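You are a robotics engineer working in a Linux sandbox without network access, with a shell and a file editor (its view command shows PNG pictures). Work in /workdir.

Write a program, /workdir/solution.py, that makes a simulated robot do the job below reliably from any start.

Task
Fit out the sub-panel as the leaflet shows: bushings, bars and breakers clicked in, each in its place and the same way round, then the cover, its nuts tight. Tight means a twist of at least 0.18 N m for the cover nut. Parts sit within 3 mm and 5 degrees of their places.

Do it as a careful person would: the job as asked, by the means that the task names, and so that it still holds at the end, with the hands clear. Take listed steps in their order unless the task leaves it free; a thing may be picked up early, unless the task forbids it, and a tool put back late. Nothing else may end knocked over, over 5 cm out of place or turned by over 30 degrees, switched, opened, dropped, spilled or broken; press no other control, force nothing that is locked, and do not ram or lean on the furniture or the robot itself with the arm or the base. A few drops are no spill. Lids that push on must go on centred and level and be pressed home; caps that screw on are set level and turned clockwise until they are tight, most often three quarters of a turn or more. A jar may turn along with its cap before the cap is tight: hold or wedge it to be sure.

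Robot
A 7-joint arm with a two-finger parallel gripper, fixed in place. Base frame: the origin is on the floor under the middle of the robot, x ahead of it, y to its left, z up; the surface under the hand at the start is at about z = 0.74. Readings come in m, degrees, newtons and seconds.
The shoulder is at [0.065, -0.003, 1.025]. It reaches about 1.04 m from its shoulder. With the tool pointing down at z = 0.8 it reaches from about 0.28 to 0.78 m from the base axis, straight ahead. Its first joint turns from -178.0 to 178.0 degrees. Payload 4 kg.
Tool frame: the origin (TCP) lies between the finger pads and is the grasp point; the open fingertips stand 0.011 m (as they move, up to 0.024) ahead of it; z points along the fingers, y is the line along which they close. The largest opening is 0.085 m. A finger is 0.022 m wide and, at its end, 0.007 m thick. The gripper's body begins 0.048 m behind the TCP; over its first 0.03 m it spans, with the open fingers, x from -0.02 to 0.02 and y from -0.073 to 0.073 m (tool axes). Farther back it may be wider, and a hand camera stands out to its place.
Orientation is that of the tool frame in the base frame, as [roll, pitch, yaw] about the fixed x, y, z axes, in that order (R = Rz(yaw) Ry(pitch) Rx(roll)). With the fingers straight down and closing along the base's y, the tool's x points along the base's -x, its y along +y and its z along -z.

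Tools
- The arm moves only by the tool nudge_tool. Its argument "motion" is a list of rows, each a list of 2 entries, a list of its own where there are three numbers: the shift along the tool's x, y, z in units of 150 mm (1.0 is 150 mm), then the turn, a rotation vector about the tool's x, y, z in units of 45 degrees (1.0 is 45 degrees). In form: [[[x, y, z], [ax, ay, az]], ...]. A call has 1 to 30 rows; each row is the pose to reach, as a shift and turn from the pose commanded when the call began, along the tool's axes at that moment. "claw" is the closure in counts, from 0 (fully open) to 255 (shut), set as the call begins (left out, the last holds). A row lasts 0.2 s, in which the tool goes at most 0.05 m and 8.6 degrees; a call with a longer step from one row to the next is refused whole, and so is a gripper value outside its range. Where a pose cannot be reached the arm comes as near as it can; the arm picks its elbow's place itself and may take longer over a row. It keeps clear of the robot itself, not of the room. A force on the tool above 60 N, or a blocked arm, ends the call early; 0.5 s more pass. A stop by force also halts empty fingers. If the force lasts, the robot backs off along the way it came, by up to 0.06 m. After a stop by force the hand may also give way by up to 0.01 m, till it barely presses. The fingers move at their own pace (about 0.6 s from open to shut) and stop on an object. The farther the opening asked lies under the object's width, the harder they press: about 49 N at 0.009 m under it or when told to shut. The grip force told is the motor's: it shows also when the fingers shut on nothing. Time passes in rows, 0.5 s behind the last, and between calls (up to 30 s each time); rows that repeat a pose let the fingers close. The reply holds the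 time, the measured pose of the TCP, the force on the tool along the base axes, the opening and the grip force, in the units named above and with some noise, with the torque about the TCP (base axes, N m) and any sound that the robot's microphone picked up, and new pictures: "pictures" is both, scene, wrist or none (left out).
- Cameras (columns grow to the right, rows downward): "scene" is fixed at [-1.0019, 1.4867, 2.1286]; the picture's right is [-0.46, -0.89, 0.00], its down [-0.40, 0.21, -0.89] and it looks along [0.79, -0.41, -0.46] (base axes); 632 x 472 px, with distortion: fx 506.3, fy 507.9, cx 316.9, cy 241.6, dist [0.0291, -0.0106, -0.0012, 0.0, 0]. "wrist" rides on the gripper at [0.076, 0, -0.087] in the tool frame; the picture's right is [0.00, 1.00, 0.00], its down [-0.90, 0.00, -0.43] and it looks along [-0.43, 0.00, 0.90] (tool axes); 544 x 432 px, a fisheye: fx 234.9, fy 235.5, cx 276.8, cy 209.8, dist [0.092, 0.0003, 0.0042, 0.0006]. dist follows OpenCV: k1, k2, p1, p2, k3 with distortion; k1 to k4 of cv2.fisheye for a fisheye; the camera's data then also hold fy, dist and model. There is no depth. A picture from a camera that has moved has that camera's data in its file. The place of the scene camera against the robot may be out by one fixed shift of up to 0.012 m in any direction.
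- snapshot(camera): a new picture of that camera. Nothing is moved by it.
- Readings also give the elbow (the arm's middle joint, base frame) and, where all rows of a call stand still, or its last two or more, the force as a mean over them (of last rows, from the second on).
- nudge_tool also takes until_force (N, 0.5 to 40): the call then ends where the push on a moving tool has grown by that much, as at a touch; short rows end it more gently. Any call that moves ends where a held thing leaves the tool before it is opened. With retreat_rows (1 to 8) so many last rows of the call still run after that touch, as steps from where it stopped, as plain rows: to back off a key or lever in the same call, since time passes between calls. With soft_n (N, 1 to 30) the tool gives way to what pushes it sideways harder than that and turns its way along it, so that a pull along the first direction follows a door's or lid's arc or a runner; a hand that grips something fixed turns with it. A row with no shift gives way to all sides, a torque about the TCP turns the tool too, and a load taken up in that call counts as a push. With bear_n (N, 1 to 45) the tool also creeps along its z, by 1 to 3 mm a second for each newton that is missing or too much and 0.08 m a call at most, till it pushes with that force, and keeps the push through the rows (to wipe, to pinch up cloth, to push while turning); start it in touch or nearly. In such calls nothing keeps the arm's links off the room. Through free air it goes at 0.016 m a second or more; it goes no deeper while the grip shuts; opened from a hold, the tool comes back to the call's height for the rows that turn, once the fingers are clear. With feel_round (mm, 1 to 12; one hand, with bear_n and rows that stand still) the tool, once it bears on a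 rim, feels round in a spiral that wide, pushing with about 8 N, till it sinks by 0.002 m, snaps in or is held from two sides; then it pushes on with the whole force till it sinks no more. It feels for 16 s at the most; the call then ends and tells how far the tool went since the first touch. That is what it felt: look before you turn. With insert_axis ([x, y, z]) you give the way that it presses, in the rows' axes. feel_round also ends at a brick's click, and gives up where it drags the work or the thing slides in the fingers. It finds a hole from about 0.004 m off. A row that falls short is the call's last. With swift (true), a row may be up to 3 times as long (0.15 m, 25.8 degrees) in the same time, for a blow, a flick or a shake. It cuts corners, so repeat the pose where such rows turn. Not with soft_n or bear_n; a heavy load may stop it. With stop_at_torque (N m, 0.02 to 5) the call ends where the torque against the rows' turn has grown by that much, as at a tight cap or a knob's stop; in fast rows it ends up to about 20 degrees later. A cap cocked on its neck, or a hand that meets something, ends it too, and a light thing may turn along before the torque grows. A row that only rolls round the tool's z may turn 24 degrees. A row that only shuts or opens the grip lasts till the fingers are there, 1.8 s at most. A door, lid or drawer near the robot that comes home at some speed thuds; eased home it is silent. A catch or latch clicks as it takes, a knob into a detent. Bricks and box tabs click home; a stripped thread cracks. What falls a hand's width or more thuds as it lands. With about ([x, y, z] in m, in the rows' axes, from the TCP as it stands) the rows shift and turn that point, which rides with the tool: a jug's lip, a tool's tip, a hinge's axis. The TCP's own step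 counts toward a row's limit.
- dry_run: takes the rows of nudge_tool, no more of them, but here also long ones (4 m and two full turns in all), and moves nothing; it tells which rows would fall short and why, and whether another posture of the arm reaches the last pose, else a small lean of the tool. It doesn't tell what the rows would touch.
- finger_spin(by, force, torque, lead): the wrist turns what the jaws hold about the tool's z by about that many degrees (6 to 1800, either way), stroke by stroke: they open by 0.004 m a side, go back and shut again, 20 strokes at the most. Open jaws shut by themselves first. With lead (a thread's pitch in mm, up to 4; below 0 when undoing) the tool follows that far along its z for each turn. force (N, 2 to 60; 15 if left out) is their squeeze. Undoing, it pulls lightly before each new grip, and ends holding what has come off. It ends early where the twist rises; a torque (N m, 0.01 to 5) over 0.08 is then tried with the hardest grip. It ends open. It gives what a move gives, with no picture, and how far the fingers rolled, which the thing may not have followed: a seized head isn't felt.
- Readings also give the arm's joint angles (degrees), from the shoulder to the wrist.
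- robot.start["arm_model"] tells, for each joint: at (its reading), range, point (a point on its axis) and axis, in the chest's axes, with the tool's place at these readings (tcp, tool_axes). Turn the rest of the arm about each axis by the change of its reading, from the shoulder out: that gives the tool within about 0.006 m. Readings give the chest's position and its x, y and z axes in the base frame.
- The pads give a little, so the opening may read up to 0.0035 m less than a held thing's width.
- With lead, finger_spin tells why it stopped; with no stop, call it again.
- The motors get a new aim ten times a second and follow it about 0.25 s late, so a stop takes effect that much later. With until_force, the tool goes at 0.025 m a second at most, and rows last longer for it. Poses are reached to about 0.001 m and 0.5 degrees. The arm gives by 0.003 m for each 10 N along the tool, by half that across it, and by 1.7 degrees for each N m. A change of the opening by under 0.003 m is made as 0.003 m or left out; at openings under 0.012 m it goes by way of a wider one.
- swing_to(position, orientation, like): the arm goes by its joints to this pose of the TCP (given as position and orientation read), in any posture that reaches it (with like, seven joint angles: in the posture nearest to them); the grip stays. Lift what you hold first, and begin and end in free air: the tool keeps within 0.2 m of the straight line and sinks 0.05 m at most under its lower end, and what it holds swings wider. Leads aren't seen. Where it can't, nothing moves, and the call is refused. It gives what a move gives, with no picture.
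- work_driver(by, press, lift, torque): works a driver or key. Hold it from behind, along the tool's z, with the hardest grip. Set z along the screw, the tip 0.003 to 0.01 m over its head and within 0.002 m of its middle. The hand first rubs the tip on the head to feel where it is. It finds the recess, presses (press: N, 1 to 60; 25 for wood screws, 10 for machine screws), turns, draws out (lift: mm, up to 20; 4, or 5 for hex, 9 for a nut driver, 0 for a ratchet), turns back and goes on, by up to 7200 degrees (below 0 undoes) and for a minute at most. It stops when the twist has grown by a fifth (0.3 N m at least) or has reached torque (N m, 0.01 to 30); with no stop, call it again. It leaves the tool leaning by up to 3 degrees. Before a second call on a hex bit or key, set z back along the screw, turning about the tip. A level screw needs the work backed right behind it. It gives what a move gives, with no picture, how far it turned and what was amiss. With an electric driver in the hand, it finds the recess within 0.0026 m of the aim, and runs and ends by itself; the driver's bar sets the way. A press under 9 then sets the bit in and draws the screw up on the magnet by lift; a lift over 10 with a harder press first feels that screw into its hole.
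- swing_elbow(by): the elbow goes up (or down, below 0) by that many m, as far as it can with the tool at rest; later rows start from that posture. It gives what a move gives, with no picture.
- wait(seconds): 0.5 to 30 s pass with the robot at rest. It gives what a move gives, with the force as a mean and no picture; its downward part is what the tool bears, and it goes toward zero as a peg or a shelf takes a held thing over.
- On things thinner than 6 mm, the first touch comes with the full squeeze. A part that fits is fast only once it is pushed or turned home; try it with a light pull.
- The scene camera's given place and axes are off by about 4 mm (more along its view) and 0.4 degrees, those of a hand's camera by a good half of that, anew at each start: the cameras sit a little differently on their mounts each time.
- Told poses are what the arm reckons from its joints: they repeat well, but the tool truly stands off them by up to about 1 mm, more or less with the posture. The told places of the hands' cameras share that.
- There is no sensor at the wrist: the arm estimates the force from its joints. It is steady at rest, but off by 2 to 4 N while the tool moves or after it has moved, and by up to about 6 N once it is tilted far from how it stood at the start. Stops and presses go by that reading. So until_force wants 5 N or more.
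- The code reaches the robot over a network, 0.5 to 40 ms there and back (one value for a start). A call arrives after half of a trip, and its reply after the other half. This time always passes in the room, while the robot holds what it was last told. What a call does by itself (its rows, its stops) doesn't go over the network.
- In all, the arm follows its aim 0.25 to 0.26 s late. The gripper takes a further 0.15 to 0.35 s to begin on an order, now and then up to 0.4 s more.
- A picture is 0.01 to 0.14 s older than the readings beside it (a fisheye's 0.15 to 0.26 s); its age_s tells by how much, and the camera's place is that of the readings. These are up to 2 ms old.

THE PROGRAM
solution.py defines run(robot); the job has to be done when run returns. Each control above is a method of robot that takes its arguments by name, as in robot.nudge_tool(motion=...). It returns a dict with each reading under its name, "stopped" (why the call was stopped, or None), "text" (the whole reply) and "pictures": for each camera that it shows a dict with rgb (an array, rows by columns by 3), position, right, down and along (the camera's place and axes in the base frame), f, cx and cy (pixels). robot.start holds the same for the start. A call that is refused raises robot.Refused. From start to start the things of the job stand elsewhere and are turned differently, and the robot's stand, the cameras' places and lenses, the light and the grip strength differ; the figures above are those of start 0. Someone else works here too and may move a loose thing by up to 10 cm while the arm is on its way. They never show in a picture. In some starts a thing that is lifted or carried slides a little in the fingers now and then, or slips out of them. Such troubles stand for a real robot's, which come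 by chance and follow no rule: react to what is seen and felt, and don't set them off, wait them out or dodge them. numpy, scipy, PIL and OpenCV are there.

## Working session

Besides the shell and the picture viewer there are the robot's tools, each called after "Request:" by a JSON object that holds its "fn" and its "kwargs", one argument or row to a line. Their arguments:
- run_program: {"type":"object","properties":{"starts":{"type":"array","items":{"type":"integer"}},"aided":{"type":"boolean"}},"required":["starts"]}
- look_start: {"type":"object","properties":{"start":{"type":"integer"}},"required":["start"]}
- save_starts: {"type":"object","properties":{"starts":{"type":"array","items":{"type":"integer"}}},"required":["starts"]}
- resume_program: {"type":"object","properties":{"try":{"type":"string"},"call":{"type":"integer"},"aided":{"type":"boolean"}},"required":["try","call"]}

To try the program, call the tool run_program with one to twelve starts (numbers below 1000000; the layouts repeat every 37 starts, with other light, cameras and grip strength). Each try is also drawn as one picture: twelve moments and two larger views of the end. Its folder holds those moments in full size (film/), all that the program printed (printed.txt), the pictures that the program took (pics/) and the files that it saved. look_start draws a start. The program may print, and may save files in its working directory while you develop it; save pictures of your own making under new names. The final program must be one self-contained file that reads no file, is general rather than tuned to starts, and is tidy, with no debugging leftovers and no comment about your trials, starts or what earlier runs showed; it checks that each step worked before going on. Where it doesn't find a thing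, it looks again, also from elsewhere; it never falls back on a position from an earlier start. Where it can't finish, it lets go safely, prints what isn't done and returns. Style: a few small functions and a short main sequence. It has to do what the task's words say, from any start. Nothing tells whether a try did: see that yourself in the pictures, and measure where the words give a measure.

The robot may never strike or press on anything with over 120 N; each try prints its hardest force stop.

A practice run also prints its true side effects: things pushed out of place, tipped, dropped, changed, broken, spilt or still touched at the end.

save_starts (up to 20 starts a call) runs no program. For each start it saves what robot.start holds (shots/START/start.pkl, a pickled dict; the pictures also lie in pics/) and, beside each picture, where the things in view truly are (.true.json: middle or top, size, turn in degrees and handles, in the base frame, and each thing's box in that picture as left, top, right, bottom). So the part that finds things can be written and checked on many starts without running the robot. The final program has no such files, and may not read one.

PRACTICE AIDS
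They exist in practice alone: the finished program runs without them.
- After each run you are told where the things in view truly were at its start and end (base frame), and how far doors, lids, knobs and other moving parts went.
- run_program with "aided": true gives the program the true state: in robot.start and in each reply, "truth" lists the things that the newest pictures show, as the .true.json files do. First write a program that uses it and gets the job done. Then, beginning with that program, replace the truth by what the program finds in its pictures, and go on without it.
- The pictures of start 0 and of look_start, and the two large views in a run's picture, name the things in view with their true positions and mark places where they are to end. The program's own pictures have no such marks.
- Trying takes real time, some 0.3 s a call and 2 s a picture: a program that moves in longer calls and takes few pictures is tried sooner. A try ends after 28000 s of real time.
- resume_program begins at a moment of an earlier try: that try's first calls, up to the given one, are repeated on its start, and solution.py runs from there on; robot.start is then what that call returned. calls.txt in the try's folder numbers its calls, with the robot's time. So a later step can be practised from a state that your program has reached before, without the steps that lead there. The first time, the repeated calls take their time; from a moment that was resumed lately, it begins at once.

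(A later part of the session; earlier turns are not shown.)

```bash
cd /workdir; cat src/g_world.py
```

```text
# ---------------------------------------------------------------- moving about and looking

SAFE_Z = BENCH_Z + 0.105
BREAKERS = ["double breaker"] + 2 * list(TWINS)
SMALL_PARTS = ["ground bar", "neutral bar"] + 3 * ["bushing"]
NUTS = 4 * ["nut"]


def aimed(eye, target, roll):
    """The tool pose that puts the camera at the eye, with the target a little above the middle of its picture."""
    along, camera = unit(target - eye), shift(*eye)
    right = unit(np.cross(heading(roll), along))
    camera[:3, :3] = np.transpose([right, np.cross(along, right), along])
    return camera @ turn(X, -12) @ inverse(CAMERA)


def on_bench(pose):
    return shift(*pose[:2, 3], BENCH_Z) @ turn(Z, np.degrees(np.arctan2(pose[1, 0], pose[0, 0])))


class Workplace:
    """The arm, and what is known of the things on the bench."""

    def __init__(self, robot):
        self.arm, self.things, self.bench = Arm(robot), [], None
        self.can, self.fitted, self.misses = None, {}, []
        self.held, self.grasp, self.width, self.origin = None, None, 0, None
        self.leads, self.overviews = {}, itertools.cycle((0, -1, 1))

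    def others(self, *left_out):
        return [thing for thing in self.things if thing not in left_out and thing is not self.held]

    def loose(self):
        return [thing for thing in self.others(self.can, *self.fitted) if thing.kind not in FURNITURE]

    def missing(self, kinds):
        return list((Counter(kinds) - Counter(thing.kind for thing in self.things)).elements())

    def terrain(self, *left_out):
        return Terrain(self.others(*left_out), self.bench, self.misses)

    def place_can(self, pose):
        self.can.pose = pose
        for thing, seat in self.fitted.items():
            thing.pose = pose @ seat

    def seat(self, thing, seat, fast):
        self.fitted[thing], thing.pose, thing.fast = seat, self.can.pose @ seat, fast
        self.misses.clear()

    def unseat(self, thing, reason):
        """Count a part as loose again, so that it is looked for and taken anew."""
        del self.fitted[thing]
        raise Trouble(f"the {thing.kind} {reason}")

    def panel(self):
        """The can with all that is fitted in it, as one thing."""
        solids = [solid for thing, seat in self.fitted.items() for solid in thing.shape.shifted(seat[:3, 3])]
        return Thing("can", on_bench(self.can.pose), Shape(*self.can.shape.solids, *solids))

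    def in_can(self, thing):
        return (abs(carry(inverse(self.can.pose), thing.centre[None])[0, :2]) < (0.125, 0.11)).all()

    # ---- moving

    def outline(self):
        """Points on the hand and on what it holds, in the tool frame, and the margins that they need."""
        points, margins = hand_points(0, OPEN)
        if self.held:
            load = carry(inverse(self.grasp), self.held.shape.skin(self.held.shape.radius / 8))
            points, margins = np.vstack([points, load]), np.r_[margins, np.ones(len(load), int)]
        return points, margins

    def raised(self, tool):
        """The pose, lifted till the hand and its load are above all but the leaflet, and above a part that is lost."""
        things = self.others() + [leads[0] for leads in self.leads.values() if leads]
        tops = [carry(thing.pose, thing.shape.corners)[:, 2].max() + 0.013 for thing in things if thing.kind != "leaflet"]
        return within_reach(shift(z=max(max([SAFE_Z] + tops) - carry(tool, self.outline()[0])[:, 2].min(), 0)) @ tool)

    def climb(self, height):
        if height > 0.002:
            self.arm.follow([within_reach(shift(z=z) @ self.arm.aim) for z in spread(0, height, 0.015)[1:]])

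    def rise(self):
        self.climb((self.raised(self.arm.aim) - self.arm.aim)[2, 3])

    def stand_back(self):
        """Go to an easy posture, high above the bench, from wherever the arm has got to."""
        note("  stand back", self.arm.reading["joint angles"])  #dbg
        with suppress(Trouble):
            self.climb(1.0 - self.arm.aim[2, 3])
        side = np.degrees(np.arctan2(*(self.arm.pose[:3, 3] - SHOULDER)[1::-1]))
        self.arm.swing(shift(*SHOULDER) @ turn(Z, side) @ shift(0.5, 0, 0) @ turn(Z, 180) @ DOWN)

    def lowered(self, way):
        """The way, brought down as far as there is room, so that a load has not far to fall."""
        terrain = Terrain(self.others() + [Thing("cover", self.can.pose @ shift(z=0.07))])
        points = carry(np.array(way), self.outline()[0])
        spare = np.maximum((points[..., 2] - terrain.grown[-1].take(terrain.cells(points))).min(1) - 0.006, 0)
        steps = np.arange(len(way))
        spare = (ndimage.minimum_filter1d(spare, 3, mode="nearest") + 0.03 * abs(steps - steps[:, None])).min(1)
        return [shift(z=-down) @ pose for down, pose in zip(spare, way)]

    def travel(self, goal):
        """Go up, and across to stand above the goal; nearer to the robot if something is in the way."""
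        arm, terrain = self.arm, self.terrain()
        if not self.held:
            self.rise()
        if arm.straighten() > 0.17 and not self.held:
            self.stand_back()
        ends = [self.raised(arm.aim), self.raised(goal)]
        for back in (0, 0.04, 0.08, 0.15):
            inner = [shift(*(-back * unit(wrist_of(end)[:2]))) @ end for end in ends]
            way = [self.raised(pose) for pose in by_joints(*inner)]
            if terrain.room(np.array(way), *self.outline()).min() >= 0:
                way = ends[:1] + (between(ends[0], inner[0]) + way + between(inner[1], ends[1]) if back else way)
                way = self.lowered(way) if self.held else way
                self.climb((way[0] - arm.aim)[2, 3])
                return arm.follow(way[1:])
        raise Trouble("there is no free way")

    def sink(self, goal, up=Z, slack=0.0025):
        if self.arm.sink(goal, up) > slack:
            raise Trouble("the hand met something on its way down")

    # ---- looking

    def look(self):
        """Take a picture; gives a view of the surroundings and one that also shows what the hand holds."""
        self.arm.stay(pictures="wrist")
        picture, tool = self.arm.reading["pictures"]["wrist"], self.arm.pose
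        hand = [carry(tool, block) for block in hand_blocks(self.arm.opening)[:-2]]
        solids = zip(self.held.shape.low, self.held.shape.high) if self.held else []
        load = [carry(tool @ inverse(self.grasp), 1.0 * lattice(*zip(low, high))) for low, high in solids]
        return View(picture, hand + load), View(picture, hand)

    def look_at(self, target, count, distance, subject=None, variety=0.0):
        """Views of a spot from several sides."""
        sides = [Z] + [turn(heading(side), tilt)[:3, 2] for tilt in (20, 35, 50) for side in range(0, 360, 30)]
        spots, costs = target + lattice(*[(-0.01, 0.01)] * 2, [0.005]), []
        for side in sides:
            offsets = spots - target - distance * side
            hidden = backdrop(self.others(subject), target + distance * side, unit(offsets))[0] < norm(offsets) - 0.015
            costs += [3 * hidden.mean() + 2 * (1 - side[2]) + variety * RANDOM.random()] * 8
        tools = np.array([self.raised(aimed(target + distance * side, target, roll)) for side in sides for roll in range(0, 360, 45)])
        able = reachable(tools) & (lean(tools) > 125) & (self.terrain().room(tools, *self.outline()) > 0)
        sights = unit((tools @ CAMERA)[:, :3, 3] - target)
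        costs = np.where(able, costs, np.inf) + 10 * norm((tools @ CAMERA)[:, :3, 3] - target - distance * np.repeat(sides, 8, 0))
        views = []
        while len(views) < count and able.any():
            best = (costs + abs(joints_for(tools) - joints_for(self.arm.aim[None])).max(1) / 150).argmin()
            self.travel(tools[best])
            views.append(self.look()[0])
            costs += 2.5 * np.maximum(1 - norm(sights - sights[best]) / 0.8, 0)
            costs += 0.5 * np.maximum(tools[:, :3, 0] @ tools[best, :3, 0], 0)
        return views

    def over_bench(self, thing):
        """Whether a thing is among the others, rather than on the robot or beyond the bench."""
        if self.bench is None:
            return True
        known = np.vstack([self.bench] + [carry(other.pose, other.shape.corners) for other in self.things])
        outline = cv2.convexHull(known[:, :2].astype(np.float32))
        return cv2.pointPolygonTest(outline, thing.centre[:2].tolist(), True) > -0.1 and norm(thing.centre[:2]) > 0.25

    def add(self, kinds, views, middle, reach, hints=(), fallen=None):
        """Look for such things in the views, and keep those that are found."""
        found = discover(kinds, views, self.others(), middle, reach, hints, fallen) if kinds and views else []
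        if fallen: dump_search(self, kinds, views, middle, reach, hints, fallen)  #dbg
        found = [thing for thing in found if self.over_bench(thing)]
        self.things += found
        for thing in found:
            if not freedom(thing) and thing.kind != "leaflet":
                lay_flat(thing, views, self.others(thing))
            note("  found", thing.kind, thing.centre * 1000, "lean", lean(thing.pose), thing.flat, "share", fit(Thing(thing.kind, thing.pose), views, self.others(thing), (2,)), "gain", np.divide(*evidence(thing, views, self.others(thing))))  #dbg
        return found

    def need(self, kind, views, middle, reach):
        if not self.add([kind], views, middle, reach):
            raise Trouble(f"the {kind} was not found")
        return self.things[-1]

    def overview(self):
        """Views of the whole bench, from other places each time."""
        arm, views = self.arm, []
        arm.follow([within_reach(shift(z=max(1.12 - arm.pose[2, 3], 0)) @ arm.pose)])
        for side in np.array([85, 50, 15, -20, -45]) + 8 * next(self.overviews):
            with suppress(Trouble):
                arm.swing(aimed(SHOULDER + 0.54 * heading(side) + 0.195 * Z, SHOULDER + 0.66 * heading(side) - 0.285 * Z, side + 180))
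                views.append(self.look()[0])
        return views

    def survey(self):
        """Find the can, set the camera right on it, and find all the rest."""
        self.things, View.mount = [], np.eye(4)
        views, middle = self.overview(), np.array([0.4, 0.25, BENCH_Z])
        self.can = self.need("can", views, middle, 0.75)
        self.need("leaflet", views, middle, 0.75)
        close = self.look_at(self.can.centre, 6, 0.22, self.can)
        calibrate(self.can, views + close)
        share = fit(self.can, close, reaches=(2,), slack=SLIDING)
        note("mount", off(View.mount, np.eye(4)), share, self.can.pose[:3, 3] * 1000)  #dbg
        if share < 0.3:
            raise Trouble("the can does not stand as it first seemed to")
        cover = self.need("cover", views, middle, 0.75).centre
        parts = np.median([thing.centre for thing in discover(BREAKERS, views, self.things, middle, 0.75)] or [middle], 0)
        close = self.look_at(parts, 7, 0.29)
        for kinds in (BREAKERS, SMALL_PARTS):
            self.add(kinds, close, parts, 0.33)
        self.need("parts board", views + close, parts, 0.33)
        close = self.look_at(cover - 0.08 * unit(cover - SHOULDER), 3, 0.3)
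        self.add(["cover board"], views + close, cover, 0.3)
        self.add(NUTS, close, cover, 0.35)
        self.bench = footprints(self.things)
        return True

    def find_can(self):
        """Look for the can around the place where it was."""
        views, others, panel = self.look_at(self.can.centre, 4, 0.3, self.can), self.others(self.can, *self.fitted), self.panel()
        guesses = [panel] + Survey(views, others, panel.centre, 0.35, 0.01).guesses("can", np.eye(4), 2)
        guesses = [Thing("can", on_bench(guess.pose) @ turn(Z, flip), panel.shape) for guess in guesses for flip in (0, 180)]
        shares = {guess: fit(guess, views, others, (8, 5, 3, 2), SLIDING) for guess in guesses if gap(guess.pose, panel.pose)[1] < 90}
        note("  find can", list(shares.values()))  #dbg
        if max(shares.values()) > 0.3:
            self.place_can(max(shares, key=shares.get).pose)

    def areas(self):
        return [thing for kind in ("parts board", "can", "cover board") for thing in self.things if thing.kind == kind]

    def refresh(self, views):
        """Follow the can and the boards where the views show that they have been pushed a little."""
        for area in self.areas():
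            whole, others = self.panel() if area is self.can else area, self.others(area, *self.fitted)
            if sum(len(visible_edges(whole, view, others)[0]) for view in views) < 300:
                continue
            share = fit(Thing(area.kind, whole.pose, whole.shape), views, others, (2,), (1e-3, 1e-3, 1e-6, 1e-3, 1e-3, 0.2))
            steps = lattice(*[(-0.018, 0, 0.018)] * 2, [0]) if share < 0.45 else np.zeros((1, 3))
            guesses = [Thing(area.kind, shift(*step) @ whole.pose, whole.shape) for step in steps]
            shares = {guess: fit(guess, views, others, (8, 5, 3, 2), SLIDING) for guess in guesses}
            best = max(shares, key=shares.get)
            note("  refresh", area.kind, share, shares[best], off(best.pose, whole.pose))  #dbg
            if shares[best] > max(1.25 * share, 0.25):
                area.pose = best.pose
        self.place_can(self.can.pose)

    def lose(self, thing):
        """Give up a thing's place; the search for it will begin right under it."""
        self.things = [other for other in self.things if other is not thing]
        thing.pose = shift(z=-max(self.terrain().above(carry(thing.pose, thing.shape.skin(0.01))).min(), 0)) @ thing.pose
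        self.leads[thing.kind] = [thing] + self.areas()

    def search(self, kind):
        """Follow the leads till all things of that kind are accounted for."""
        group = next((kinds for kinds in (BREAKERS, SMALL_PARTS, NUTS) if kind in kinds), [kind])
        leads = self.leads.setdefault(kind, self.areas())
        while leads and kind in self.missing(group):
            note("  search", kind, leads[0].centre * 1000)  #dbg
            views, lead = self.look_at(leads[0].centre, 5, 0.27, variety=0.5), leads.pop(0)
            self.refresh(views)
            self.add(self.missing(group), views, lead.centre, 0.33, [lead] * (lead.kind == kind), kind)

    def find(self, kind):
        """The handiest loose thing of that kind. Whatever has been lost is looked for first."""
        for wanted in [*self.leads, kind]:
            self.search(wanted)
        known = [thing for thing in self.loose() if thing.kind == kind]
        if not known:
            del self.leads[kind]
            raise Trouble(f"no {kind} was found")
        return known[0] if len(known) == 1 else min(known, key=lambda thing: (
            not self.in_can(thing), 5 * (lean(thing.pose) > 45) + grasps_for(kind).costs(thing.pose, self.terrain(thing), leeway=14)[0].min()))

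    def inspect(self, thing):
        """Look closely at a thing and its neighbours; gives the thing as it is found now, or None."""
        middle, askew = thing.centre, not thing.flat and (thing.kind != "cover" or self.in_can(thing))
        views = self.look_at(middle, 4 if askew else 2, max(0.2, 1.5 * thing.shape.radius), thing, 0.5 * askew)
        gone = [thing]
        for other in self.loose():
            if other is not thing and norm(other.centre - middle) < 0.17:
                gain, size = evidence(other, views, self.others(other))
                if gain < 0.05 * size and size > other.shape.radius ** 2:
                    note("  gone", other.kind, gain / size)  #dbg
                    gone.append(other)
        self.things = [other for other in self.things if other not in gone]
        reach = 0.12 + thing.shape.radius + 0.1 * (len(gone) > 1)
        found = self.add([other.kind for other in gone], views, middle, reach, [thing], thing.kind if askew else None)
        found = min((other for other in found if other.kind == thing.kind), key=lambda other: norm(other.centre - middle), default=None)
        if found: note("  inspected", off(found.pose, thing.pose))  #dbg
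        if not found and not askew:
            self.lose(thing)
        return self.inspect(found) if found and thing.flat and not found.flat else found
def dump_search(work, kinds, views, middle, reach, hints, fallen):  #dbg
    import pickle  #dbg
    pickle.dump((kinds, [vars(v) for v in views], View.mount, [(t.kind, t.pose) for t in work.others()], middle, reach, [(t.kind, t.pose) for t in hints], fallen), open(f"search{work.arm.calls:04}.pkl", "wb"))  #dbg
```

```bash
cd /workdir; cat src/h_hands.py
```

```text
# ---------------------------------------------------------------- taking and putting

def take(work, thing, move):
    """Take a thing as planned, after a last look at it from just above; false if it is stuck in the can."""
    arm = work.arm
    thing.pose = min(grasps_for(thing.kind).variants(thing.pose), key=lambda pose: gap(pose @ move.grasp, move.take)[1])
    above = drawn_back(move.take, 0.03 + 0.04 * abs(move.take[2, 1]))
    work.travel(above)
    arm.grip(move.width + move.play)
    work.sink(above)
    seen = Thing(thing.kind, thing.pose)
    yaw_slack = 1e-3 if thing.kind in ROUND and abs(thing.pose[2, 2]) > 0.7 else 2
    share = fit(seen, work.look()[:1], work.others(thing), slack=(0.002, 0.002, 0.0002, 0.1, 0.1, yaw_slack))
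    note("  hover", share, off(seen.pose, thing.pose))  #dbg
    if share < 0.15 or norm(seen.centre - thing.centre) > 0.003:
        raise Trouble(f"the {thing.kind} is not where it was")
    tool, thing.pose = seen.pose @ inverse(thing.pose) @ move.take, seen.pose
    work.misses.append(tool)
    work.sink(tool, way_out(tool))
    miss = inverse(thing.pose @ move.grasp) @ arm.pose
    arm.grip(0)
    note("  grip", arm.opening * 1000, move.width * 1000, off(arm.pose, tool))  #dbg
    if abs(arm.opening - move.width) > move.doubt:
        raise Trouble(f"the fingers did not close on the {thing.kind}")
    work.grasp = move.grasp @ shift(miss[0, 3], 0, miss[2, 3]) @ turn(Y, rotation_of(miss)[1])
    work.held, work.width, work.origin = thing, min(move.width, arm.opening + 0.002), thing.pose
    if work.in_can(thing) and not draw_out(work, tool):
        return False
    work.misses.pop()
    work.climb(0.03 * (not work.in_can(thing)))
    return True


def draw_out(work, tool):
    """Pull the held thing gently up out of the can; if it resists or lifts the can, let go of it again and give false."""
    arm = work.arm
    height = max(work.can.pose[2, 3] + 0.075 - carry(work.held.pose, work.held.shape.corners)[:, 2].min(), 0.015)
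    arm.send([within_reach(shift(z=z) @ arm.aim) for z in spread(0, height, height / 25)[1:]], until_force=12)
    note("  pull", arm.force, arm.reading["stopped"])  #dbg
    if not arm.reading["stopped"] and arm.force[2] > -7:
        return True
    arm.sink(tool)
    let_go(work)
    work.rise()
    return False


def dump(work, view, tag):  #dbg
    import pickle  #dbg
    picture = work.arm.reading["pictures"]["wrist"]  #dbg
    pickle.dump((tag, picture, View.mount, work.arm.pose, work.arm.opening, work.held.kind, work.grasp, work.held.flat, [(t.kind, t.pose) for t in work.others()]), open(f"hold{work.arm.calls:04}.pkl", "wb"))  #dbg
def check_hold(work, view):
    """See whether the thing sits in the fingers as it was taken, or else how it does."""
    thing, tool = work.held, work.arm.pose
    dump(work, view, "check")  #dbg
    thing.pose = tool @ inverse(work.grasp)
    near, slid = Thing(thing.kind, thing.pose), Thing(thing.kind, thing.pose)
    share = fit(near, [view], work.others(), (2,), (0.0003, 0.0003, 0.0003, 0.2, 0.2, 0.2), tool)
    best = fit(slid, [view], work.others(), (12, 6, 3, 2), (0.003, 0.0003, 0.003, 0.4, 4, 0.4), tool)
    note("  hold", share, best, off(inverse(tool) @ slid.pose, inverse(work.grasp)))  #dbg
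    if best < 0.15:
        raise Trouble(f"the {thing.kind} has shifted in the fingers")
    if best > 1.3 * share or not thing.flat or thing.kind == "cover":
        work.grasp = inverse(slid.pose) @ tool


def let_go(work):
    arm = work.arm
    work.held.pose = arm.pose @ inverse(work.grasp)
    arm.grip(work.width + PLAY)
    work.held = None


def put_down(work, pose):
    """Set the held thing down in that pose."""
    work.travel(pose @ work.grasp)
    check_hold(work, work.look()[1])
    work.sink(pose @ work.grasp, slack=0.005)
    note("  put", off(work.arm.pose @ inverse(work.grasp), pose), work.arm.force)  #dbg
    work.held.flat = True
    let_go(work)
    work.rise()


def set_aside(work):
    """Set the held thing on a free spot, squarely if the grasp allows; or else back where it came from."""
    thing, terrain = work.held, work.terrain()
    as_taken = resting(thing.kind, shift(*-work.origin[:3, 3]) @ work.origin)
    choices = [placings(thing, rests, terrain) * (thing.kind != "cover") for rests in (ways_to_rest(thing.kind, True), [as_taken])]
    tools = np.array(choices[0] + choices[1] + [work.origin]) @ work.grasp
    room = terrain.room(tools, *hand_points(work.width, PLAY))
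    costs = np.where(reachable(tools) & (room >= 0) & (lean(tools) > 124), (180 - lean(tools)) / 40 - room, 20)
    costs[len(choices[0]):] += 4
    costs[-1] = 19
    work.travel(tools[costs.argmin()])
    work.arm.sink(tools[costs.argmin()])
    let_go(work)
    thing.flat = False
    work.rise()


def drag(work, thing):
    """Pull a thing that cannot be taken a little way, under the fingertips."""
    arm, (tool, step) = work.arm, way_to_drag(thing, work.terrain(thing))
    note(" drag", thing.kind, step * 1000, 180 - lean(tool))  #dbg
    work.travel(tool)
    arm.grip(0)
    work.sink(tool, slack=0.005)
    arm.bear(6, 6)
    arm.send(between(arm.aim, shift(*step) @ arm.aim, 0.005), free=False, until_force=15)
    work.rise()
    thing.pose, thing.flat = shift(*(step / 2)) @ thing.pose, False
    work.misses.clear()


# ---------------------------------------------------------------- seating

# How far above its seat each sort of part first meets the rim of its place, and how far once it has entered.
ENTRY = {"bushing": (0.0095, 0.0022), "bar": (0.006, 0.0022), "breaker": (0.0095, 0.0022), "cover": (0.0125, 0), "nut": (0.0105, 0.006)}


def check_can(work, views):
    """See where the can stands as the arm reckons in this posture."""
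    panel = work.panel()
    share = fit(panel, views, work.others(work.can, *work.fitted), slack=(0.002, 0.002, 0.001, 0.15, 0.15, 0.7))
    note("  can", share, off(panel.pose, work.can.pose))  #dbg
    if share < 0.2 or gap(panel.pose, work.can.pose)[0] > 0.005:
        raise CanMoved("the can is not where it was")
    work.place_can(panel.pose)


def height_over(work, seat):
    """How far the held thing is above its seat."""
    return (work.arm.pose @ inverse(work.grasp) - work.can.pose @ seat)[2, 3]


def hover(work, seat):
    """Hold the thing just above the rim of its place."""
    arm, thing, views = work.arm, work.held, []
    above = shift(z=ENTRY[thing.kind.split()[-1]][0] + 0.003) @ seat
    aside = shift(x=0.007 * (thing.kind in TWINS))
    work.travel(work.can.pose @ aside @ above @ work.grasp)
    for low in (False, True):
        if low:
            work.sink(work.can.pose @ aside @ above @ work.grasp)
        around, near = work.look()
        views.append(around)
        check_hold(work, near)
        check_can(work, views)
    arm.align(work.can.pose @ above @ work.grasp, carry(inverse(work.grasp), thing.shape.corners[::2]))
    note("  aligned", off(arm.pose @ inverse(work.grasp), work.can.pose @ seat))  #dbg


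def enter(work, seat):
    """Let the held thing sink into its place, feeling round for it where it lands on the rim."""
    arm, (rim, entered) = work.arm, ENTRY[work.held.kind.split()[-1]]
    for _ in range(2):
        hover(work, seat)
        arm.sounds = ""
        arm.bear(8, 10)
        note("  entered", off(arm.pose @ inverse(work.grasp), work.can.pose @ seat), arm.force)  #dbg
        if height_over(work, seat) > (rim + entered) / 2:
            arm.bear(14, 6)
            note("  pushed", off(arm.pose @ inverse(work.grasp), work.can.pose @ seat), arm.force)  #dbg
        if height_over(work, seat) > (rim + entered) / 2:
            arm.bear(10, 4, feel_round=3)
            note("  felt", off(arm.pose @ inverse(work.grasp), work.can.pose @ seat), arm.force)  #dbg
        if height_over(work, seat) < (rim + entered) / 2 or "snap" in arm.sounds:
            return
        ease(arm)
    raise Trouble(f"the {work.held.kind} did not go into its place")


def ease(arm):
    """Take the push off."""
    for _ in range(3):
        arm.bear(2, 8)
        if arm.force[2] < 6:
            break


def press(arm, forces, lowest):
    """Push down ever harder till something snaps or the hand has come down that far; true if it snapped."""
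    for newtons in forces:
        if "snap" in arm.sounds or arm.pose[2, 3] < lowest:
            break
        if newtons > 45:
            arm.send([shift(z=-0.0025) @ arm.aim] * 3, free=False)
        else:
            arm.bear(newtons, 10)
        note("  press", newtons, (arm.pose[2, 3] - lowest) * 1000, arm.force, arm.sounds)  #dbg
    ease(arm)
    return "snap" in arm.sounds


def insert(work, seat):
    """Bring the held part into its seat, press it if it is to click in, and let go."""
    arm, thing = work.arm, work.held
    enter(work, seat)
    forces = () if thing.kind in ("cover", "nut") else (22, 32, 42)
    snapped = press(arm, forces, arm.pose[2, 3] - height_over(work, seat) - 0.003)
    note("  pressed", snapped, off(arm.pose @ inverse(work.grasp), work.can.pose @ seat), arm.force)  #dbg
    let_go(work)
    work.seat(thing, seat, snapped and bool(forces))
    work.rise()


def press_home(work, thing):
    """Push a part home with the fingertips: a breaker on its shoulders, others on their top."""
    opening, top = (0.047, 0.055) if "breaker" in thing.kind else (0, thing.shape.high[:, 2].max())
    tools = thing.pose @ shift(z=top + 0.008 + tip_depth(opening)) @ np.array([DOWN, turn(Z, 180) @ DOWN])
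    tools = lean_into_reach(tools)[0]
    tool = tools[abs(joints_for(tools)[:, 6]).argmin()]
    work.travel(tool)
    check_can(work, work.look()[:1])
    work.arm.grip(opening)
    work.arm.sounds = ""
    snapped = work.arm.sink(tool) < 0.004 and press(work.arm, (15, 30, 45, 45, 50, 55), tool[2, 3] - 0.016)
    work.rise()
    if not snapped:
        work.unseat(thing, "did not click in")


def check_cover(work, cover):
    """See that the cover lies flat on the can, with the studs in its holes."""
    seen, views = Thing("cover", cover.pose), work.look_at(cover.centre, 2, 0.25, cover)
    share = fit(seen, views, work.others(cover))
    note("  cover", share, off(seen.pose, cover.pose))  #dbg
    if share < 0.25 or norm(carry(seen.pose - cover.pose, cover.shape.corners)).max() > 0.005:
        work.unseat(cover, "does not lie flat on the can")


# ---------------------------------------------------------------- nuts

PITCH, NUT_WIDTH, TWIST = 0.001, 0.026, 0.3


def stroke_about(stud, terrain):
    """Tool poses about a stud, clockwise and down with the thread: a long stroke with the hand as upright as may be."""
    strokes = []
    for tilt in sorted(range(-35, 36, 5), key=abs):
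        depth = (0.0085 - 0.011 * np.sin(np.radians(abs(tilt)))) / np.cos(np.radians(tilt))
        grasp = shift(z=0.012) @ turn(Y, tilt) @ DOWN @ shift(z=depth - tip_depth(NUT_WIDTH))
        tools = np.array([turn(Z, -yaw) @ grasp for yaw in range(0, 720, 8)])
        able = reachable(stud @ tools) & (terrain.room(stud @ tools, *hand_points(NUT_WIDTH, PLAY)) >= 0)
        for (part,) in ndimage.find_objects(ndimage.label(able)[0]):
            spare = max(part.stop - part.start - 30, 0) // 2
            strokes.append((min(part.stop - part.start, 16) - abs(tilt) / 3, tools[part][spare:spare + 30]))
    if not strokes:
        raise Trouble("the stud is out of reach")
    return np.array([shift(z=-PITCH * 8 * k / 360) @ tool for k, tool in enumerate(max(strokes, key=lambda s: s[0])[1])])


def nut_height(work, nut):
    """Look at a nut on its stud; gives how far it is above its seat."""
    seat, views = work.can.pose @ work.fitted[nut], work.look_at(nut.centre, 3, 0.18, nut)
    guesses = [Thing("nut", shift(z=height) @ seat) for height in (0, 0.003, 0.006)]
    shares = {guess: fit(guess, views, work.others(nut), (4, 3, 2), (0.002, 0.002, 0.002, 1e-3, 1e-3, 1e-3)) for guess in guesses}
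    nut.pose = max(shares, key=shares.get).pose
    offset = (nut.pose - seat)[:3, 3]
    note("  nut", np.array(list(shares.values())), offset * 1000)  #dbg
    if max(shares.values()) < 0.2 or norm(offset[:2]) > 0.004:
        work.unseat(nut, "is not on its stud")
    return offset[2]


def turn_down(work, nut, degrees):
    """Turn a nut by that much, stroke by stroke; true if it first stops the hand at once four times running."""
    arm, firm = work.arm, 0
    stroke = stroke_about(work.can.pose @ work.fitted[nut], work.terrain(nut))
    note("  stroke", len(stroke) * 8 - 8, "tilt", 180 - lean(stroke[0]), "r", norm(nut.centre[:2] - SHOULDER[:2]), "call", arm.calls)  #dbg
    work.travel(work.can.pose @ work.fitted[nut] @ stroke[0])
    arm.grip(NUT_WIDTH + PLAY)
    check_can(work, work.look()[:1])
    stroke = nut.pose @ stroke
    work.sink(stroke[0])
    while degrees > 0 and firm < 4:
        arm.grip(0)
        if abs(arm.opening - NUT_WIDTH) > 0.004:
            raise Trouble("the fingers did not close on the nut")
        arm.send(stroke, free=False, stop_at_torque=TWIST)
        row = np.argmin([gap(arm.pose, tool)[1] for tool in stroke])
        note("  turn", row * 8, arm.force, arm.reading["torque"][2], arm.opening * 1000, off(arm.pose, stroke[row]))  #dbg
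        degrees, firm = degrees - 8 * max(row, 1), firm + 1 if arm.reading["stopped"] and row < 6 else 0
        arm.grip(NUT_WIDTH + PLAY)
        arm.follow(list(stroke[row::-1]))
    work.rise()
    return firm == 4


def tighten(work, nut):
    """Turn a nut till it is seen to be down, and either stops the hand or lets the fingers slip."""
    height = ENTRY["nut"][1]
    for _ in range(3):
        resisted = turn_down(work, nut, 360 * (height + 0.0025) / PITCH)
        before, height = height, max(nut_height(work, nut), 0)
        if height < 0.0015 and (resisted or before < 0.0015):
            return
        if height > 0.004:
            work.unseat(nut, "does not follow its thread")
    raise Trouble("the nut did not get tight")
```

```bash
cd /workdir; ls runs/024_start55 | head -50; grep -an "STEP 12" runs/024_start55/log.txt; sed -n '/STEP 12/,$p' runs/024_start55/log.txt | cut -c1-170 | head -50; cat dev/u1.py; cat dev/vt.py
```

```text
calls.txt
film
film.png
hold0062.pkl
hold0064.pkl
hold0089.pkl
hold0111.pkl
hold0128.pkl
hold0130.pkl
hold0156.pkl
hold0173.pkl
hold0190.pkl
hold0210.pkl
hold0212.pkl
hold0238.pkl
hold0240.pkl
hold0274.pkl
hold0276.pkl
hold0291.pkl
hold0293.pkl
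hold0315.pkl
hold0317.pkl
hold0343.pkl
hold0370.pkl
hold0372.pkl
hold0406.pkl
hold0408.pkl
hold0431.pkl
hold0433.pkl
hold0461.pkl
hold0479.pkl
hold0563.pkl
hold0583.pkl
hold0585.pkl
hold0616.pkl
hold0618.pkl
hold0641.pkl
hold0643.pkl
hold0675.pkl
hold0704.pkl
hold0734.pkl
hold0763.pkl
hold0793.pkl
hold0824.pkl
hold0854.pkl
log.txt
pics
printed.txt
search0079.pkl
search0264.pkl
319:STEP 12 call 661 t 1502.1
STEP 12 call 661 t 1502.1
  found cover [645.41, 390.18, 769.19] lean 0.0 True share 0.63 gain 0.77
  inspected [-0.1  0.1 -0.3] [-0. -0. -0.]
 move cover call 665 t 1510.6 cost 0.71 True w 9.6 tilt 0.0 0.0 9.5 [641.46, 66.65, 839.73]
  hover 0.55 [ 0.1 -0.4  0.2] [ 0. -0.  0.]
  grip 10.0 9.6 [-0.3  0.4 -0.7] [-0.   0.   0.1]
  hold 0.42 0.43 [0.  0.  0.5] [-0.3 -0.2  0.1]
  can 0.14 [-0.4 -0.3 -0.5] [-0.1 -0.1 -0. ]
TROUBLE call 675: the can is not where it was 
  find can [np.float64(0.28643602451323114)]
  found cover [645.24, 389.59, 769.18] lean 0.0 True share 0.54 gain 0.71
  inspected [ 0.2 -0.2 -0.7] [-0.2  0.1  0.2]
 move cover call 694 t 1573.0 cost 0.71 True w 9.6 tilt 0.0 0.0 9.5 [641.46, 66.65, 839.73]
  hover 0.55 [-0.1 -0.   0.1] [ 0.  0. -0.]
  grip 10.0 9.6 [0.5 0.3 0.7] [-0.  -0.1 -0. ]
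  hold 0.43 0.44 [ 0.2 -0.1  0.1] [-0.3 -0.2  0. ]
  can 0.15 [ 0.1  0.2 -0.2] [-0.1 -0.1  0.1]
TROUBLE call 704: the can is not where it was 
  find can [np.float64(0.2867425457349948)]
    ! 717  stopped in row 6: the force on the tool changed by as much as was aske [-0.6, -0.3, -2.9]
    ! 718  stopped in row 2: the force on the tool changed by as much as was aske [0.1, -0.5, -3.8]
  found cover [647.73, 390.04, 769.18] lean 0.0 True share 0.54 gain 0.7
  inspected [ 2.2  0.  -6.8] [0.  0.1 0.1]
 move cover call 724 t 1634.6 cost 0.71 True w 9.6 tilt 0.0 0.0 9.5 [641.46, 66.65, 839.73]
  hover 0.56 [-0.1 -0.4  0.3] [ 0. -0. -0.]
  grip 10.0 9.6 [-0.3 -0.1  0.2] [0.2 0.2 0.2]
  hold 0.42 0.43 [0.1 0.2 0.5] [-0.4 -0.1  0.1]
  can 0.16 [ 0.3 -0.2 -0. ] [-0.1 -0.2  0.3]
TROUBLE call 734: the can is not where it was 
  find can [np.float64(0.2931288140136074)]
  found cover [647.95, 390.02, 769.23] lean 0.0 True share 0.53 gain 0.7
  inspected [ 0.4  1.  -0.3] [-0.1  0.1  0.1]
 move cover call 753 t 1694.0 cost 0.71 True w 9.6 tilt 0.0 0.0 9.5 [641.46, 66.65, 839.73]
  hover 0.54 [-0.  -0.2  0.2] [ 0.  -0.  -0.1]
  grip 10.0 9.6 [ 0.2 -0.1 -0.4] [ 0.3 -0.1 -0. ]
  hold 0.41 0.43 [-0.1  0.1  0.2] [-0.5 -0.4  0.1]
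  can 0.14 [-0.1  0.6 -0.4] [-0.1 -0.1 -0. ]
TROUBLE call 763: the can is not where it was 
  find can [np.float64(0.2780878910813138)]
  found cover [649.71, 389.88, 769.01] lean 0.0 True share 0.52 gain 0.68
  inspected [ 2.2  0.3 -4.7] [-0.1 -0.2 -0.1]
 move cover call 783 t 1758.1 cost 0.71 True w 9.6 tilt 0.0 0.0 9.5 [641.46, 66.65, 839.73]
  hover 0.57 [-0.5 -0.8  0.2] [ 0. -0. -0.]
  grip 10.0 9.6 [-0.   0.  -0.4] [-0.1 -0.1 -0.1]
  hold 0.42 0.42 [-0.1 -0.1  0. ] [-0.3 -0.2  0.1]
  can 0.17 [ 0.3 -0.3 -0.1] [-0.1 -0.1  0.5]
TROUBLE call 793: the can is not where it was 
  find can [np.float64(0.31085678098841196)]
    ! 807  stopped in row 17: the force on the tool changed by as much as was ask [0.8, 1.0, -2.7]
    ! 808  stopped in row 2: the force on the tool changed by as much as was aske [0.9, 0.8, -3.2]
from vt import *
R=[]
for f in sorted(glob.glob('/workdir/runs/023_start4[0367]/hold*.pkl'))[::2]:
    tag,pic,View.mount,tool,opening,kind,grasp,flat,O=pickle.load(open(f,'rb'));K=[Thing(k,p) for k,p in O];can=K[0];held=Thing(kind,tool@inverse(grasp))
    c=carry(inverse(can.pose),held.centre[None])[0]
    if (abs(c[:2])>(.125,.11)).any() or kind=='cover': continue
    hand=[carry(tool,b) for b in hand_blocks(opening)[:-2]];load=[carry(held.pose,1.0*lattice(*zip(a,b))) for a,b in zip(held.shape.low,held.shape.high)]
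    v=View(pic,hand+load);fitted=[t for t in K[1:] if t.kind not in FURNITURE and (abs(carry(inverse(can.pose),t.centre[None])[0,:2])<(.125,.11)).all()]
    S=Shape(*can.shape.solids,*[s for t in fitted for s in t.shape.shifted((inverse(can.pose)@t.pose)[:3,3])]);O=[t for t in K[1:] if t not in fitted]
    sh=lambda p:fit(Thing('can',p,S),[v],O,(2,),(.0005,)*3+(.2,)*3)
    sy=np.sign(c[1]) or 1;piv=shift(y=-sy*.11);tilt=can.pose@piv@turn(X,sy*np.degrees(.009/(.11+abs(c[1]))))@inverse(piv)
    R.append((sh(can.pose),sh(tilt)))
R=np.array(R);print(len(R),np.percentile(R[:,0],(0,10,50,100)).round(2),np.percentile(R[:,1]/R[:,0],(0,50,90,97,100)).round(2))
import sys,json,glob,time,pickle
sys.path.insert(0,'/workdir');sys.path.insert(0,'/workdir/dev')
from lib import *
import lib
def blind_for(d,opening=0.085):
    T=shift(*d['position']);T[:3,:3]=np.transpose([d['right'],d['down'],d['along']])
    C=shift(0.076,0,-0.087);C[:3,:3]=np.transpose([[0,1,0],unit(np.array([-0.903,0,-0.4295])),unit(np.array([-0.4295,0,0.903]))])
    tool=T@inverse(C)
    if hasattr(lib,'hand_blocks'): return [carry(tool,b) for b in hand_blocks(opening)[:-2]]
    B=[]
    for s in (-1,1):
        B+=[lattice((-.012,.012),(s*.041,s*.052),(-.03,.013)),lattice((-.018,.018),(s*.04,s*.076),(-.07,-.024)),lattice((-.02,.02),(s*.01,s*.05),(-.08,-.035))]
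    B+=[lattice((-.038,.038),(-.04,.04),(-.09,-.063))]
    return [carry(tool,b) for b in B]
def load(path,opening=0.085):
    path=path[:-4] if path.endswith('.png') else path
    d=json.load(open(path+'.json'));d['rgb']=cv2.imread(path+'.png')[:,:,::-1].copy()
    v=View(d,sum([blind_for(d,o) for o in np.atleast_1d(opening)],[]));v.name=path.split('/')[-1][:3];return v
def views_of(folder): return [load(f) for f in sorted(glob.glob(folder+'/pics/*wrist.png'))]
def save(n,rgb): cv2.imwrite(n,np.ascontiguousarray(rgb[:,:,::-1]))
def overlay(things,view,others=(),size=400,focus=None,half=None,draw=True):
    focus=things[0] if focus is None else focus
    c=view.project(focus.centre[None])[0];half=half or min(280,1.15*view.focal[0]*focus.shape.radius/norm(focus.centre-view.eye)+4)
    s=size/(2*half);M=np.array([[s,0,size/2-s*c[0]],[0,s,size/2-s*c[1]]])
    im=cv2.warpAffine(view.rgb,M,(size,size),flags=cv2.INTER_CUBIC)
    for t in things if draw else []:
        p,uv,n,pa=visible_edges(t,view,[o for o in list(things)+list(others) if o is not t])
        for q in uv*s+M[:,2]: cv2.circle(im,(int(q[0]*16),int(q[1]*16)),12,(255,0,255),-1,cv2.LINE_AA,4)
    cv2.putText(im,getattr(view,'name',''),(2,12),0,.4,(255,255,0),1)
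    return im
def mont(ims,cols,name='/workdir/tmp/a.png'):
    ims=list(ims)
    while len(ims)%cols: ims.append(ims[0]*0)
    save(name,np.vstack([np.hstack(ims[k:k+cols]) for k in range(0,len(ims),cols)]))
def near(V,t,k):
    L=[v for v in V if v.shows(v.project(carry(t.pose,t.shape.corners))).mean()>(.9 if t.shape.radius<.1 else .45)]
    return sorted(L,key=lambda v:norm(v.eye-t.centre))[:k]
def show(p): 
    return '%s yaw %.2f lean %.2f'%((p[:3,3]*1000).round(2),np.degrees(np.arctan2(p[1,0],p[0,0])),lean(p))
KIND={'sub-panel can':'can','panel cover':'cover','cable bushing':'bushing','cover nut':'nut'}
def guesses(t):
    k=KIND.get(t['name'],t['name'])
    if k not in SHAPES: return []
    c=np.array([0,0,t['size'][2]/2]);out=[]
    if t['tilt']<3: R=[turn(Z,t['yaw'])]
    elif k in('bushing','nut'): R=[turn(Z,a)@turn(Y,t['tilt']) for a in range(0,360,15)]
    elif k=='cover': R=[turn(Z,t['yaw'])]
    elif 'bar' in k: R=[turn(Z,t['yaw'])@turn(X,s*t['tilt']) for s in(-1,1)]
    else: R=[turn(Z,t['yaw']+a)@turn(Y,s*t['tilt']) for s in(-1,1) for a in (0,90,180,270)]
    return [Thing(k,shift(*t['centre'])@r@shift(*-c)) for r in R]
def from_truth(L,V,n=6):
    T=[]
    for t in sorted(L,key=lambda t:t['tilt']):
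        G=guesses(t)
        if not G: continue
        W=near(V,G[0],n)
        sc=[fit(g,W[:3],T,reaches=(3,),slack=(.001,)*3+(3,)*3) for g in G] if len(G)>1 else [0]
        g=G[int(np.argmax(sc))];g.truth=t;T.append(g)
    for g in T:
        g.share=fit(g,near(V,g,n),[o for o in T if o is not g],reaches=(3,2),slack=(.002,)*3+(3,)*3)
    return T
def ortho(v,pose,c,half,n=300):
    g=np.mgrid[:n,:n];s=2*half/n
    P=np.stack([c[0]-half+g[1]*s,c[1]+half-g[0]*s,np.full((n,n),c[2])],-1)/1000
    uv=v.project(carry(pose,P.reshape(-1,3))).reshape(n,n,2)
    im=cv2.remap(v.rgb,uv.astype(np.float32),None,cv2.INTER_CUBIC);return im,v.shows(uv).mean()
def ring(im,c,half,x,y,r):
    s=len(im)/(2*half);cv2.circle(im,(int((x-c[0]+half)*s*16),int((c[1]+half-y)*s*16)),int(r*s*16),(255,0,255),1,cv2.LINE_AA,4)
def ref(s):
    View.mount,L=pickle.load(open(f'/workdir/tmp/ref{s}.pkl','rb'))
    return views_of(f'/workdir/data/{s}'),[Thing(k,p) for k,p,_ in L]
def det(s):
    View.mount,L=pickle.load(open(f'/workdir/tmp/det{s}.pkl','rb'))
    return [Thing(k,p) for k,p,_ in L]
def drawn(v,K,which=None):
    im=v.rgb.copy()
    for t in K if which is None else which:
        if t.kind not in FURNITURE+['can','cover'] or which is not None:
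            for q in visible_edges(t,v,[o for o in K if o is not t])[1]: cv2.circle(im,(int(q[0]*16),int(q[1]*16)),6,(255,0,255),-1,cv2.LINE_AA,4)
            cv2.putText(im,t.kind[:2],v.project(t.centre).astype(int),0,.45,(0,255,255),1)
    return im
def state(run,step):
    w=Workplace.__new__(Workplace);w.held=None
    View.mount,things,w.bench,_=pickle.load(open(f'/workdir/runs/{run}/state{step}.pkl','rb'))
    w.things=[Thing(k,p) for k,p,_ in things];w.can=w.things[0]
    for t in w.things: t.flat=True
    w.fitted={t:s for t,(_,_,s) in zip(w.things,things) if s is not None}
    return w
def by_call(run):
    """call number -> picture path (picture numbers count calls plus extra pictures)"""
    P=sorted(glob.glob(f'/workdir/runs/{run}/pics/*wrist.png'),key=lambda p:int(p.split('/')[-1].split('_')[0]))
    return P
def crop(v,p,r=.09,size=300):
    c=v.project(np.array([p]))[0];half=min(200,v.focal[0]*r/norm(p-v.eye));s=size/(2*half)
    im=cv2.warpAffine(v.rgb,np.array([[s,0,size/2-s*c[0]],[0,s,size/2-s*c[1]]]),(size,size),flags=cv2.INTER_CUBIC)
    cv2.putText(im,v.name,(2,12),0,.4,(255,255,0),1);return im
def search(run,call):
    """the search pickle at or after that call"""
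    f=min((p for p in glob.glob(f'/workdir/runs/{run}/search*.pkl') if int(p[-8:-4])>=call))
    kinds,vs,View.mount,K,mid,reach,hints,fallen=pickle.load(open(f,'rb'))
    V=[]
    for d in vs:
        v=View.__new__(View);v.__dict__.update(d);v.name=f[-8:-4];V.append(v)
    return kinds,V,[Thing(k,p) for k,p in K],mid,reach,[Thing(k,p) for k,p in hints],fallen
def pics_between(run,lo,hi,opening=(0.085,)):
    P=by_call(run);pos=np.array([json.load(open(p[:-4]+'.json'))['position'] for p in P]);num=np.array([int(p.split('/')[-1].split('_')[0]) for p in P]);A=[(0,0)]
    for f in sorted(glob.glob(f'/workdir/runs/{run}/hold*.pkl')+glob.glob(f'/workdir/runs/{run}/search*.pkl'),key=lambda f:f[-8:]):
        d=pickle.load(open(f,'rb'));e=d[1]['position'] if 'hold' in f else d[1][-1]['told'][:3,3];c=int(f[-8:-4])
        k=np.flatnonzero((norm(pos-e)<2e-4)&(num>A[-1][1]))
        if len(k): A.append((c,num[k[0]]))
    A.append((A[-1][0]+1000,A[-1][1]+1250));a,b=np.array(A).T;out=[]
    for p,n in zip(P,num):
        c=np.interp(n,b,a)
        if lo<=c<=hi: v=load(p,opening);v.name='%d'%round(c);out.append(v)
    return out
```

```bash
cd /workdir; cat src/c_vision.py; grep -a "  can \|mount" runs/024_start55/log.txt | awk '{print $2}' | tr '\n' ' '; grep -a "mount" runs/024_start55/log.txt
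```

```text
# ---------------------------------------------------------------- pictures

BENCH_COLOUR = np.array([1.17, 1.0, 0.74])
TO_OPPONENT = np.array([[1 / 3, 1, 0], [1 / 3, -1, 1], [1 / 3, 0, -1]])


def colour_features(colour):
    """Log brightness and two hues from brightness, red minus green and green minus blue."""
    level = colour[..., :1] + np.float32(0.07)
    return np.concatenate([np.log(level), colour[..., 1:] / level], -1)


def likeness(features, paint):
    """How well colours suit a paint, from 0 to 1."""
    off = (features - PAINT_MEAN[paint]) / PAINT_SPREAD[paint]
    return (1 + np.einsum("...k,...k", off, off) / 8) ** -3


class View:
    """A picture of the hand camera. All views share the correction of the camera's mount."""
    mount = np.eye(4)

    def __init__(self, picture, blind=()):
        self.rgb = np.ascontiguousarray(picture["rgb"], np.uint8)
        self.told = shift(*picture["position"])
        self.told[:3, :3] = Rotation.from_matrix(np.transpose([picture[k] for k in ("right", "down", "along")])).as_matrix()
        self.focal = np.array([picture["f"], picture["fy"]])
        self.centre = np.array([picture["cx"], picture["cy"]])
        angles = np.linspace(0, 1.6, 801)
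        self.lens = angles, angles * np.polyval([*picture["dist"][::-1], 1], angles ** 2)
        self.clear = np.zeros(self.rgb.shape[:2], np.uint8)
        cv2.circle(self.clear, self.centre.astype(int), int(1.11 * picture["f"]), 1, -1)
        self.clear[[0, -1]] = self.clear[:, [0, -1]] = 0
        for points in blind:
            cv2.fillConvexPoly(self.clear, cv2.convexHull(self.project(points).astype(np.int32)), 0)
        self.clear = cv2.erode(self.clear, np.ones((5, 5)))
        self.balance = self.balance_on_bench()

    @property
    def pose(self):
        return self.told @ View.mount

    @property
    def eye(self):
        return self.pose[:3, 3]

    def balance_on_bench(self):
        """The matrix that takes the picture's colours to those of a bench in standard light."""
        colours = self.rgb[::4, ::4][self.clear[::4, ::4] > 0].astype(float)
        level, red, yellow = colour_features(colours @ TO_OPPONENT / 140).T
        tan = (abs(level) < 0.6) & (abs(red - 0.18) < 0.1) & (abs(yellow - 0.28) < 0.1)
        bench = np.median(colours[tan], 0) if tan.sum() > 100 else 140 * BENCH_COLOUR
        return ((BENCH_COLOUR / bench)[:, None] * TO_OPPONENT).astype(np.float32)

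    def project(self, points):
        pose = self.pose
        local = (points - pose[:3, 3]) @ pose[:3, :3]
        aside = np.hypot(local[..., 0], local[..., 1]) + 1e-9
        bent = np.interp(np.arctan2(aside, local[..., 2]), *self.lens)
        return local[..., :2] * (bent / aside)[..., None] * self.focal + self.centre

    def rays(self, pixels):
        flat = (pixels - self.centre) / self.focal
        angle = np.interp(norm(flat), *self.lens[::-1])[..., None]
        return np.concatenate([unit(flat) * np.sin(angle), np.cos(angle)], -1) @ self.pose[:3, :3].T

    def shows(self, pixels):
        column, row = np.moveaxis(np.clip(pixels + 0.5, 0, np.array(self.clear.shape[::-1]) - 1).astype(int), -1, 0)
        return self.clear[row, column] > 0

    def colours(self, pixels):
        """Brightness, red minus green and green minus blue at a table of pixels."""
        return cv2.remap(self.rgb, pixels.astype(np.float32), None, cv2.INTER_CUBIC) @ self.balance


class Thing:
    """A shape at a pose; flat if it rests squarely, fast once it is fixed in its seat."""

    def __init__(self, kind, pose, shape=None):
        self.kind, self.shape, self.pose = kind, shape or SHAPES[kind], pose
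        self.flat = self.fast = False

    @property
    def centre(self):
        return carry(self.pose, self.shape.centre[None])[0]

    def cast(self, eye, rays):
        back = inverse(self.pose)
        return self.shape.cast(carry(back, eye[None]), rays @ back[:3, :3].T)


def backdrop(things, eye, rays):
    """Distance and paint of what the rays meet among the things, or else on the bench."""
    depth, paint = np.full(len(rays), np.inf), np.full(len(rays), PAINT["bench"])
    for thing in things:
        toward = thing.centre - eye
        near = np.flatnonzero(toward @ toward - np.maximum(rays @ toward, 0) ** 2 < thing.shape.radius ** 2)
        if len(near):
            distance, solid, _ = thing.cast(eye, rays[near])
            nearer = distance < depth[near]
            depth[near[nearer]], paint[near[nearer]] = distance[nearer], thing.shape.paint[solid[nearer]]
    return depth, paint


# ---------------------------------------------------------------- fitting a shape to edges

def visible_edges(thing, view, others):
    """Edge points that the view should show: their places, pixels, normals, and the paints on their two sides."""
    eye = view.eye
    edges = thing.shape.edges(carry(inverse(thing.pose), eye[None])[0])
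    points = carry(thing.pose, edges[:, 0])
    pixels = view.project(points)
    along = view.project(points + 0.001 * edges[:, 1] @ thing.pose[:3, :3].T) - pixels
    keep = view.shows(pixels) & (norm(along) * norm(points - eye) > 0.0003 * view.focal[0])
    points, pixels, normals = points[keep], pixels[keep], unit(along[keep])[:, ::-1] * (1, -1)
    rays = view.rays(np.concatenate([pixels + side * normals for side in (-1.2, -0.1, 0.1, 1.2)]))
    depth, solid, face = (a.reshape(4, -1) for a in thing.cast(eye, rays))
    other_depth, other_paint = (a.reshape(4, -1) for a in backdrop(others, eye, rays))
    paint = np.where((solid >= 0) & (depth < other_depth + 0.003), thing.shape.paint[solid], other_paint)
    distance = norm(points - eye)
    keep = (depth[1:3].max(0) > distance - 0.001) & (other_depth[1:3].min(0) > distance - 0.003)
    keep &= (paint[1] != paint[2]) | (face[1] != face[2]) | (depth[1:3].max(0) > distance + 0.002)
    return points[keep], pixels[keep], normals[keep], paint[[0, 3]][:, keep]


def edge_clues(thing, view, others, reach):
    """For each visible edge point: its place, how its pixel moves with it, and where the picture has such edges."""
    points, pixels, normals, paints = visible_edges(thing, view, others)
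    if len(points) < 5:
        return None
    offsets = np.arange(-reach - 2, reach + 2.1, 0.5)
    across = pixels[:, None] + offsets[:, None] * normals[:, None]
    along = normals[:, None, ::-1] * (0.7, -0.7)
    colours = (view.colours(across + along) + view.colours(across - along)) / 2
    features = colour_features(colours)
    change = norm((colours[:, 4:-2] - colours[:, 2:-4]) * (1, 0.8, 0.8))
    left, centre, right = change[:, :-2], change[:, 1:-1], change[:, 2:]
    peak = (centre >= left) & (centre > right) & view.shows(across[:, 4:-4])
    places = offsets[4:-4] + 0.25 * (right - left) / np.maximum(2 * centre - left - right, 1e-6)
    contrast = centre / (colours[:, 4:-4, 0] + 0.25)
    suits = (0.1 + likeness(features[:, :-8], paints[0, :, None])) * (0.1 + likeness(features[:, 8:], paints[1, :, None]))
    strength = peak * suits * contrast ** 2 / (contrast ** 2 + 0.1 ** 2)
    best = np.argsort(-strength, 1)[:, :3]
    slopes = np.einsum("knj,nj->nk", view.project(points + 1e-4 * np.eye(3)[:, None]) - pixels, normals) / 1e-4
    return points, slopes, np.take_along_axis(places * peak, best, 1), np.take_along_axis(strength, best, 1)


def twist_rates(points, slopes, pose):
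    """How pixels move as their points follow a shift and turn along the axes of a pose."""
    return np.hstack([slopes @ pose[:3, :3], np.radians(np.cross(points - pose[:3, 3], slopes)) @ pose[:3, :3]])


def twist(step):
    return shift(*step[:3]) @ turn(step[3:])


def settle(rates, places, strengths, blurs, slack):
    """The step that brings most edge points onto edges, as the tolerance shrinks, and each point's match."""
    step = np.zeros(rates.shape[1])
    for blur in blurs:
        weights = strengths * np.exp(-0.5 * ((places - (rates @ step)[:, None]) / blur) ** 2)
        total = weights.sum(1) + 0.08
        match = weights.sum(1) / total
        step = np.linalg.solve(rates.T @ (rates * match[:, None]) / (8 * blur ** 2) + np.diag(slack ** -2),
                               rates.T @ ((weights * places).sum(1) / total) / (8 * blur ** 2))
    return step, match


def fit(thing, views, others=(), reaches=(8, 4, 2), slack=(0.01, 0.01, 0.01, 10, 10, 10), axes=np.eye(4)):
    """Move the thing until its edges lie on those of the pictures; gives the share of edges that do."""
    share = 0.0
    for reach in reaches:
        clues = [c for c in (edge_clues(thing, view, others, reach) for view in views) if c]
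        if not clues:
            break
        points, slopes, places, strengths = map(np.concatenate, zip(*clues))
        pivot = shift(*(thing.centre - axes[:3, 3])) @ axes
        step, match = settle(twist_rates(points, slopes, pivot), places, strengths,
                             np.geomspace(reach / 2, max(reach / 6, 0.5), 15), np.array(slack))
        thing.pose, share = pivot @ twist(step) @ inverse(pivot) @ thing.pose, match.mean()
    return share


def calibrate(can, views):
    """Fit the can and the camera's mount together."""
    slack = np.array([0.01, 0.01, 1e-6, 1e-3, 1e-3, 5, 0.003, 0.003, 0.003, 0.4, 0.4, 0.4])
    for reach in (8, 4, 2, 2):
        clues = [(view, *clue) for view in views if (clue := edge_clues(can, view, [], reach))]
        rates = [np.hstack([twist_rates(points, slopes, can.pose), -twist_rates(points, slopes, view.pose)])
                 for view, points, slopes, _, _ in clues]
        places, strengths = (np.concatenate(column) for column in list(zip(*clues))[3:])
        step, match = settle(np.vstack(rates), places, strengths, np.geomspace(reach / 2, max(reach / 6, 0.5), 15), slack)
        can.pose, View.mount = can.pose @ twist(step[:6]), View.mount @ twist(step[6:])
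    return match.mean()
[ 0.52 0.48 0.48 0.46 0.55 0.53 0.39 0.35 0.51 0.5 0.5 0.5 0.47 0.43 0.49 0.42 0.49 0.43 0.45 0.42 0.44 0.41 0.42 0.37 0.42 0.39 0.14 0.15 0.16 0.14 0.17 0.15 0.16 mount [ 0.6  1.8 -0. ] [-0.   0.2 -0.1] 0.51 [633.94, 113.49, 740.0]
```

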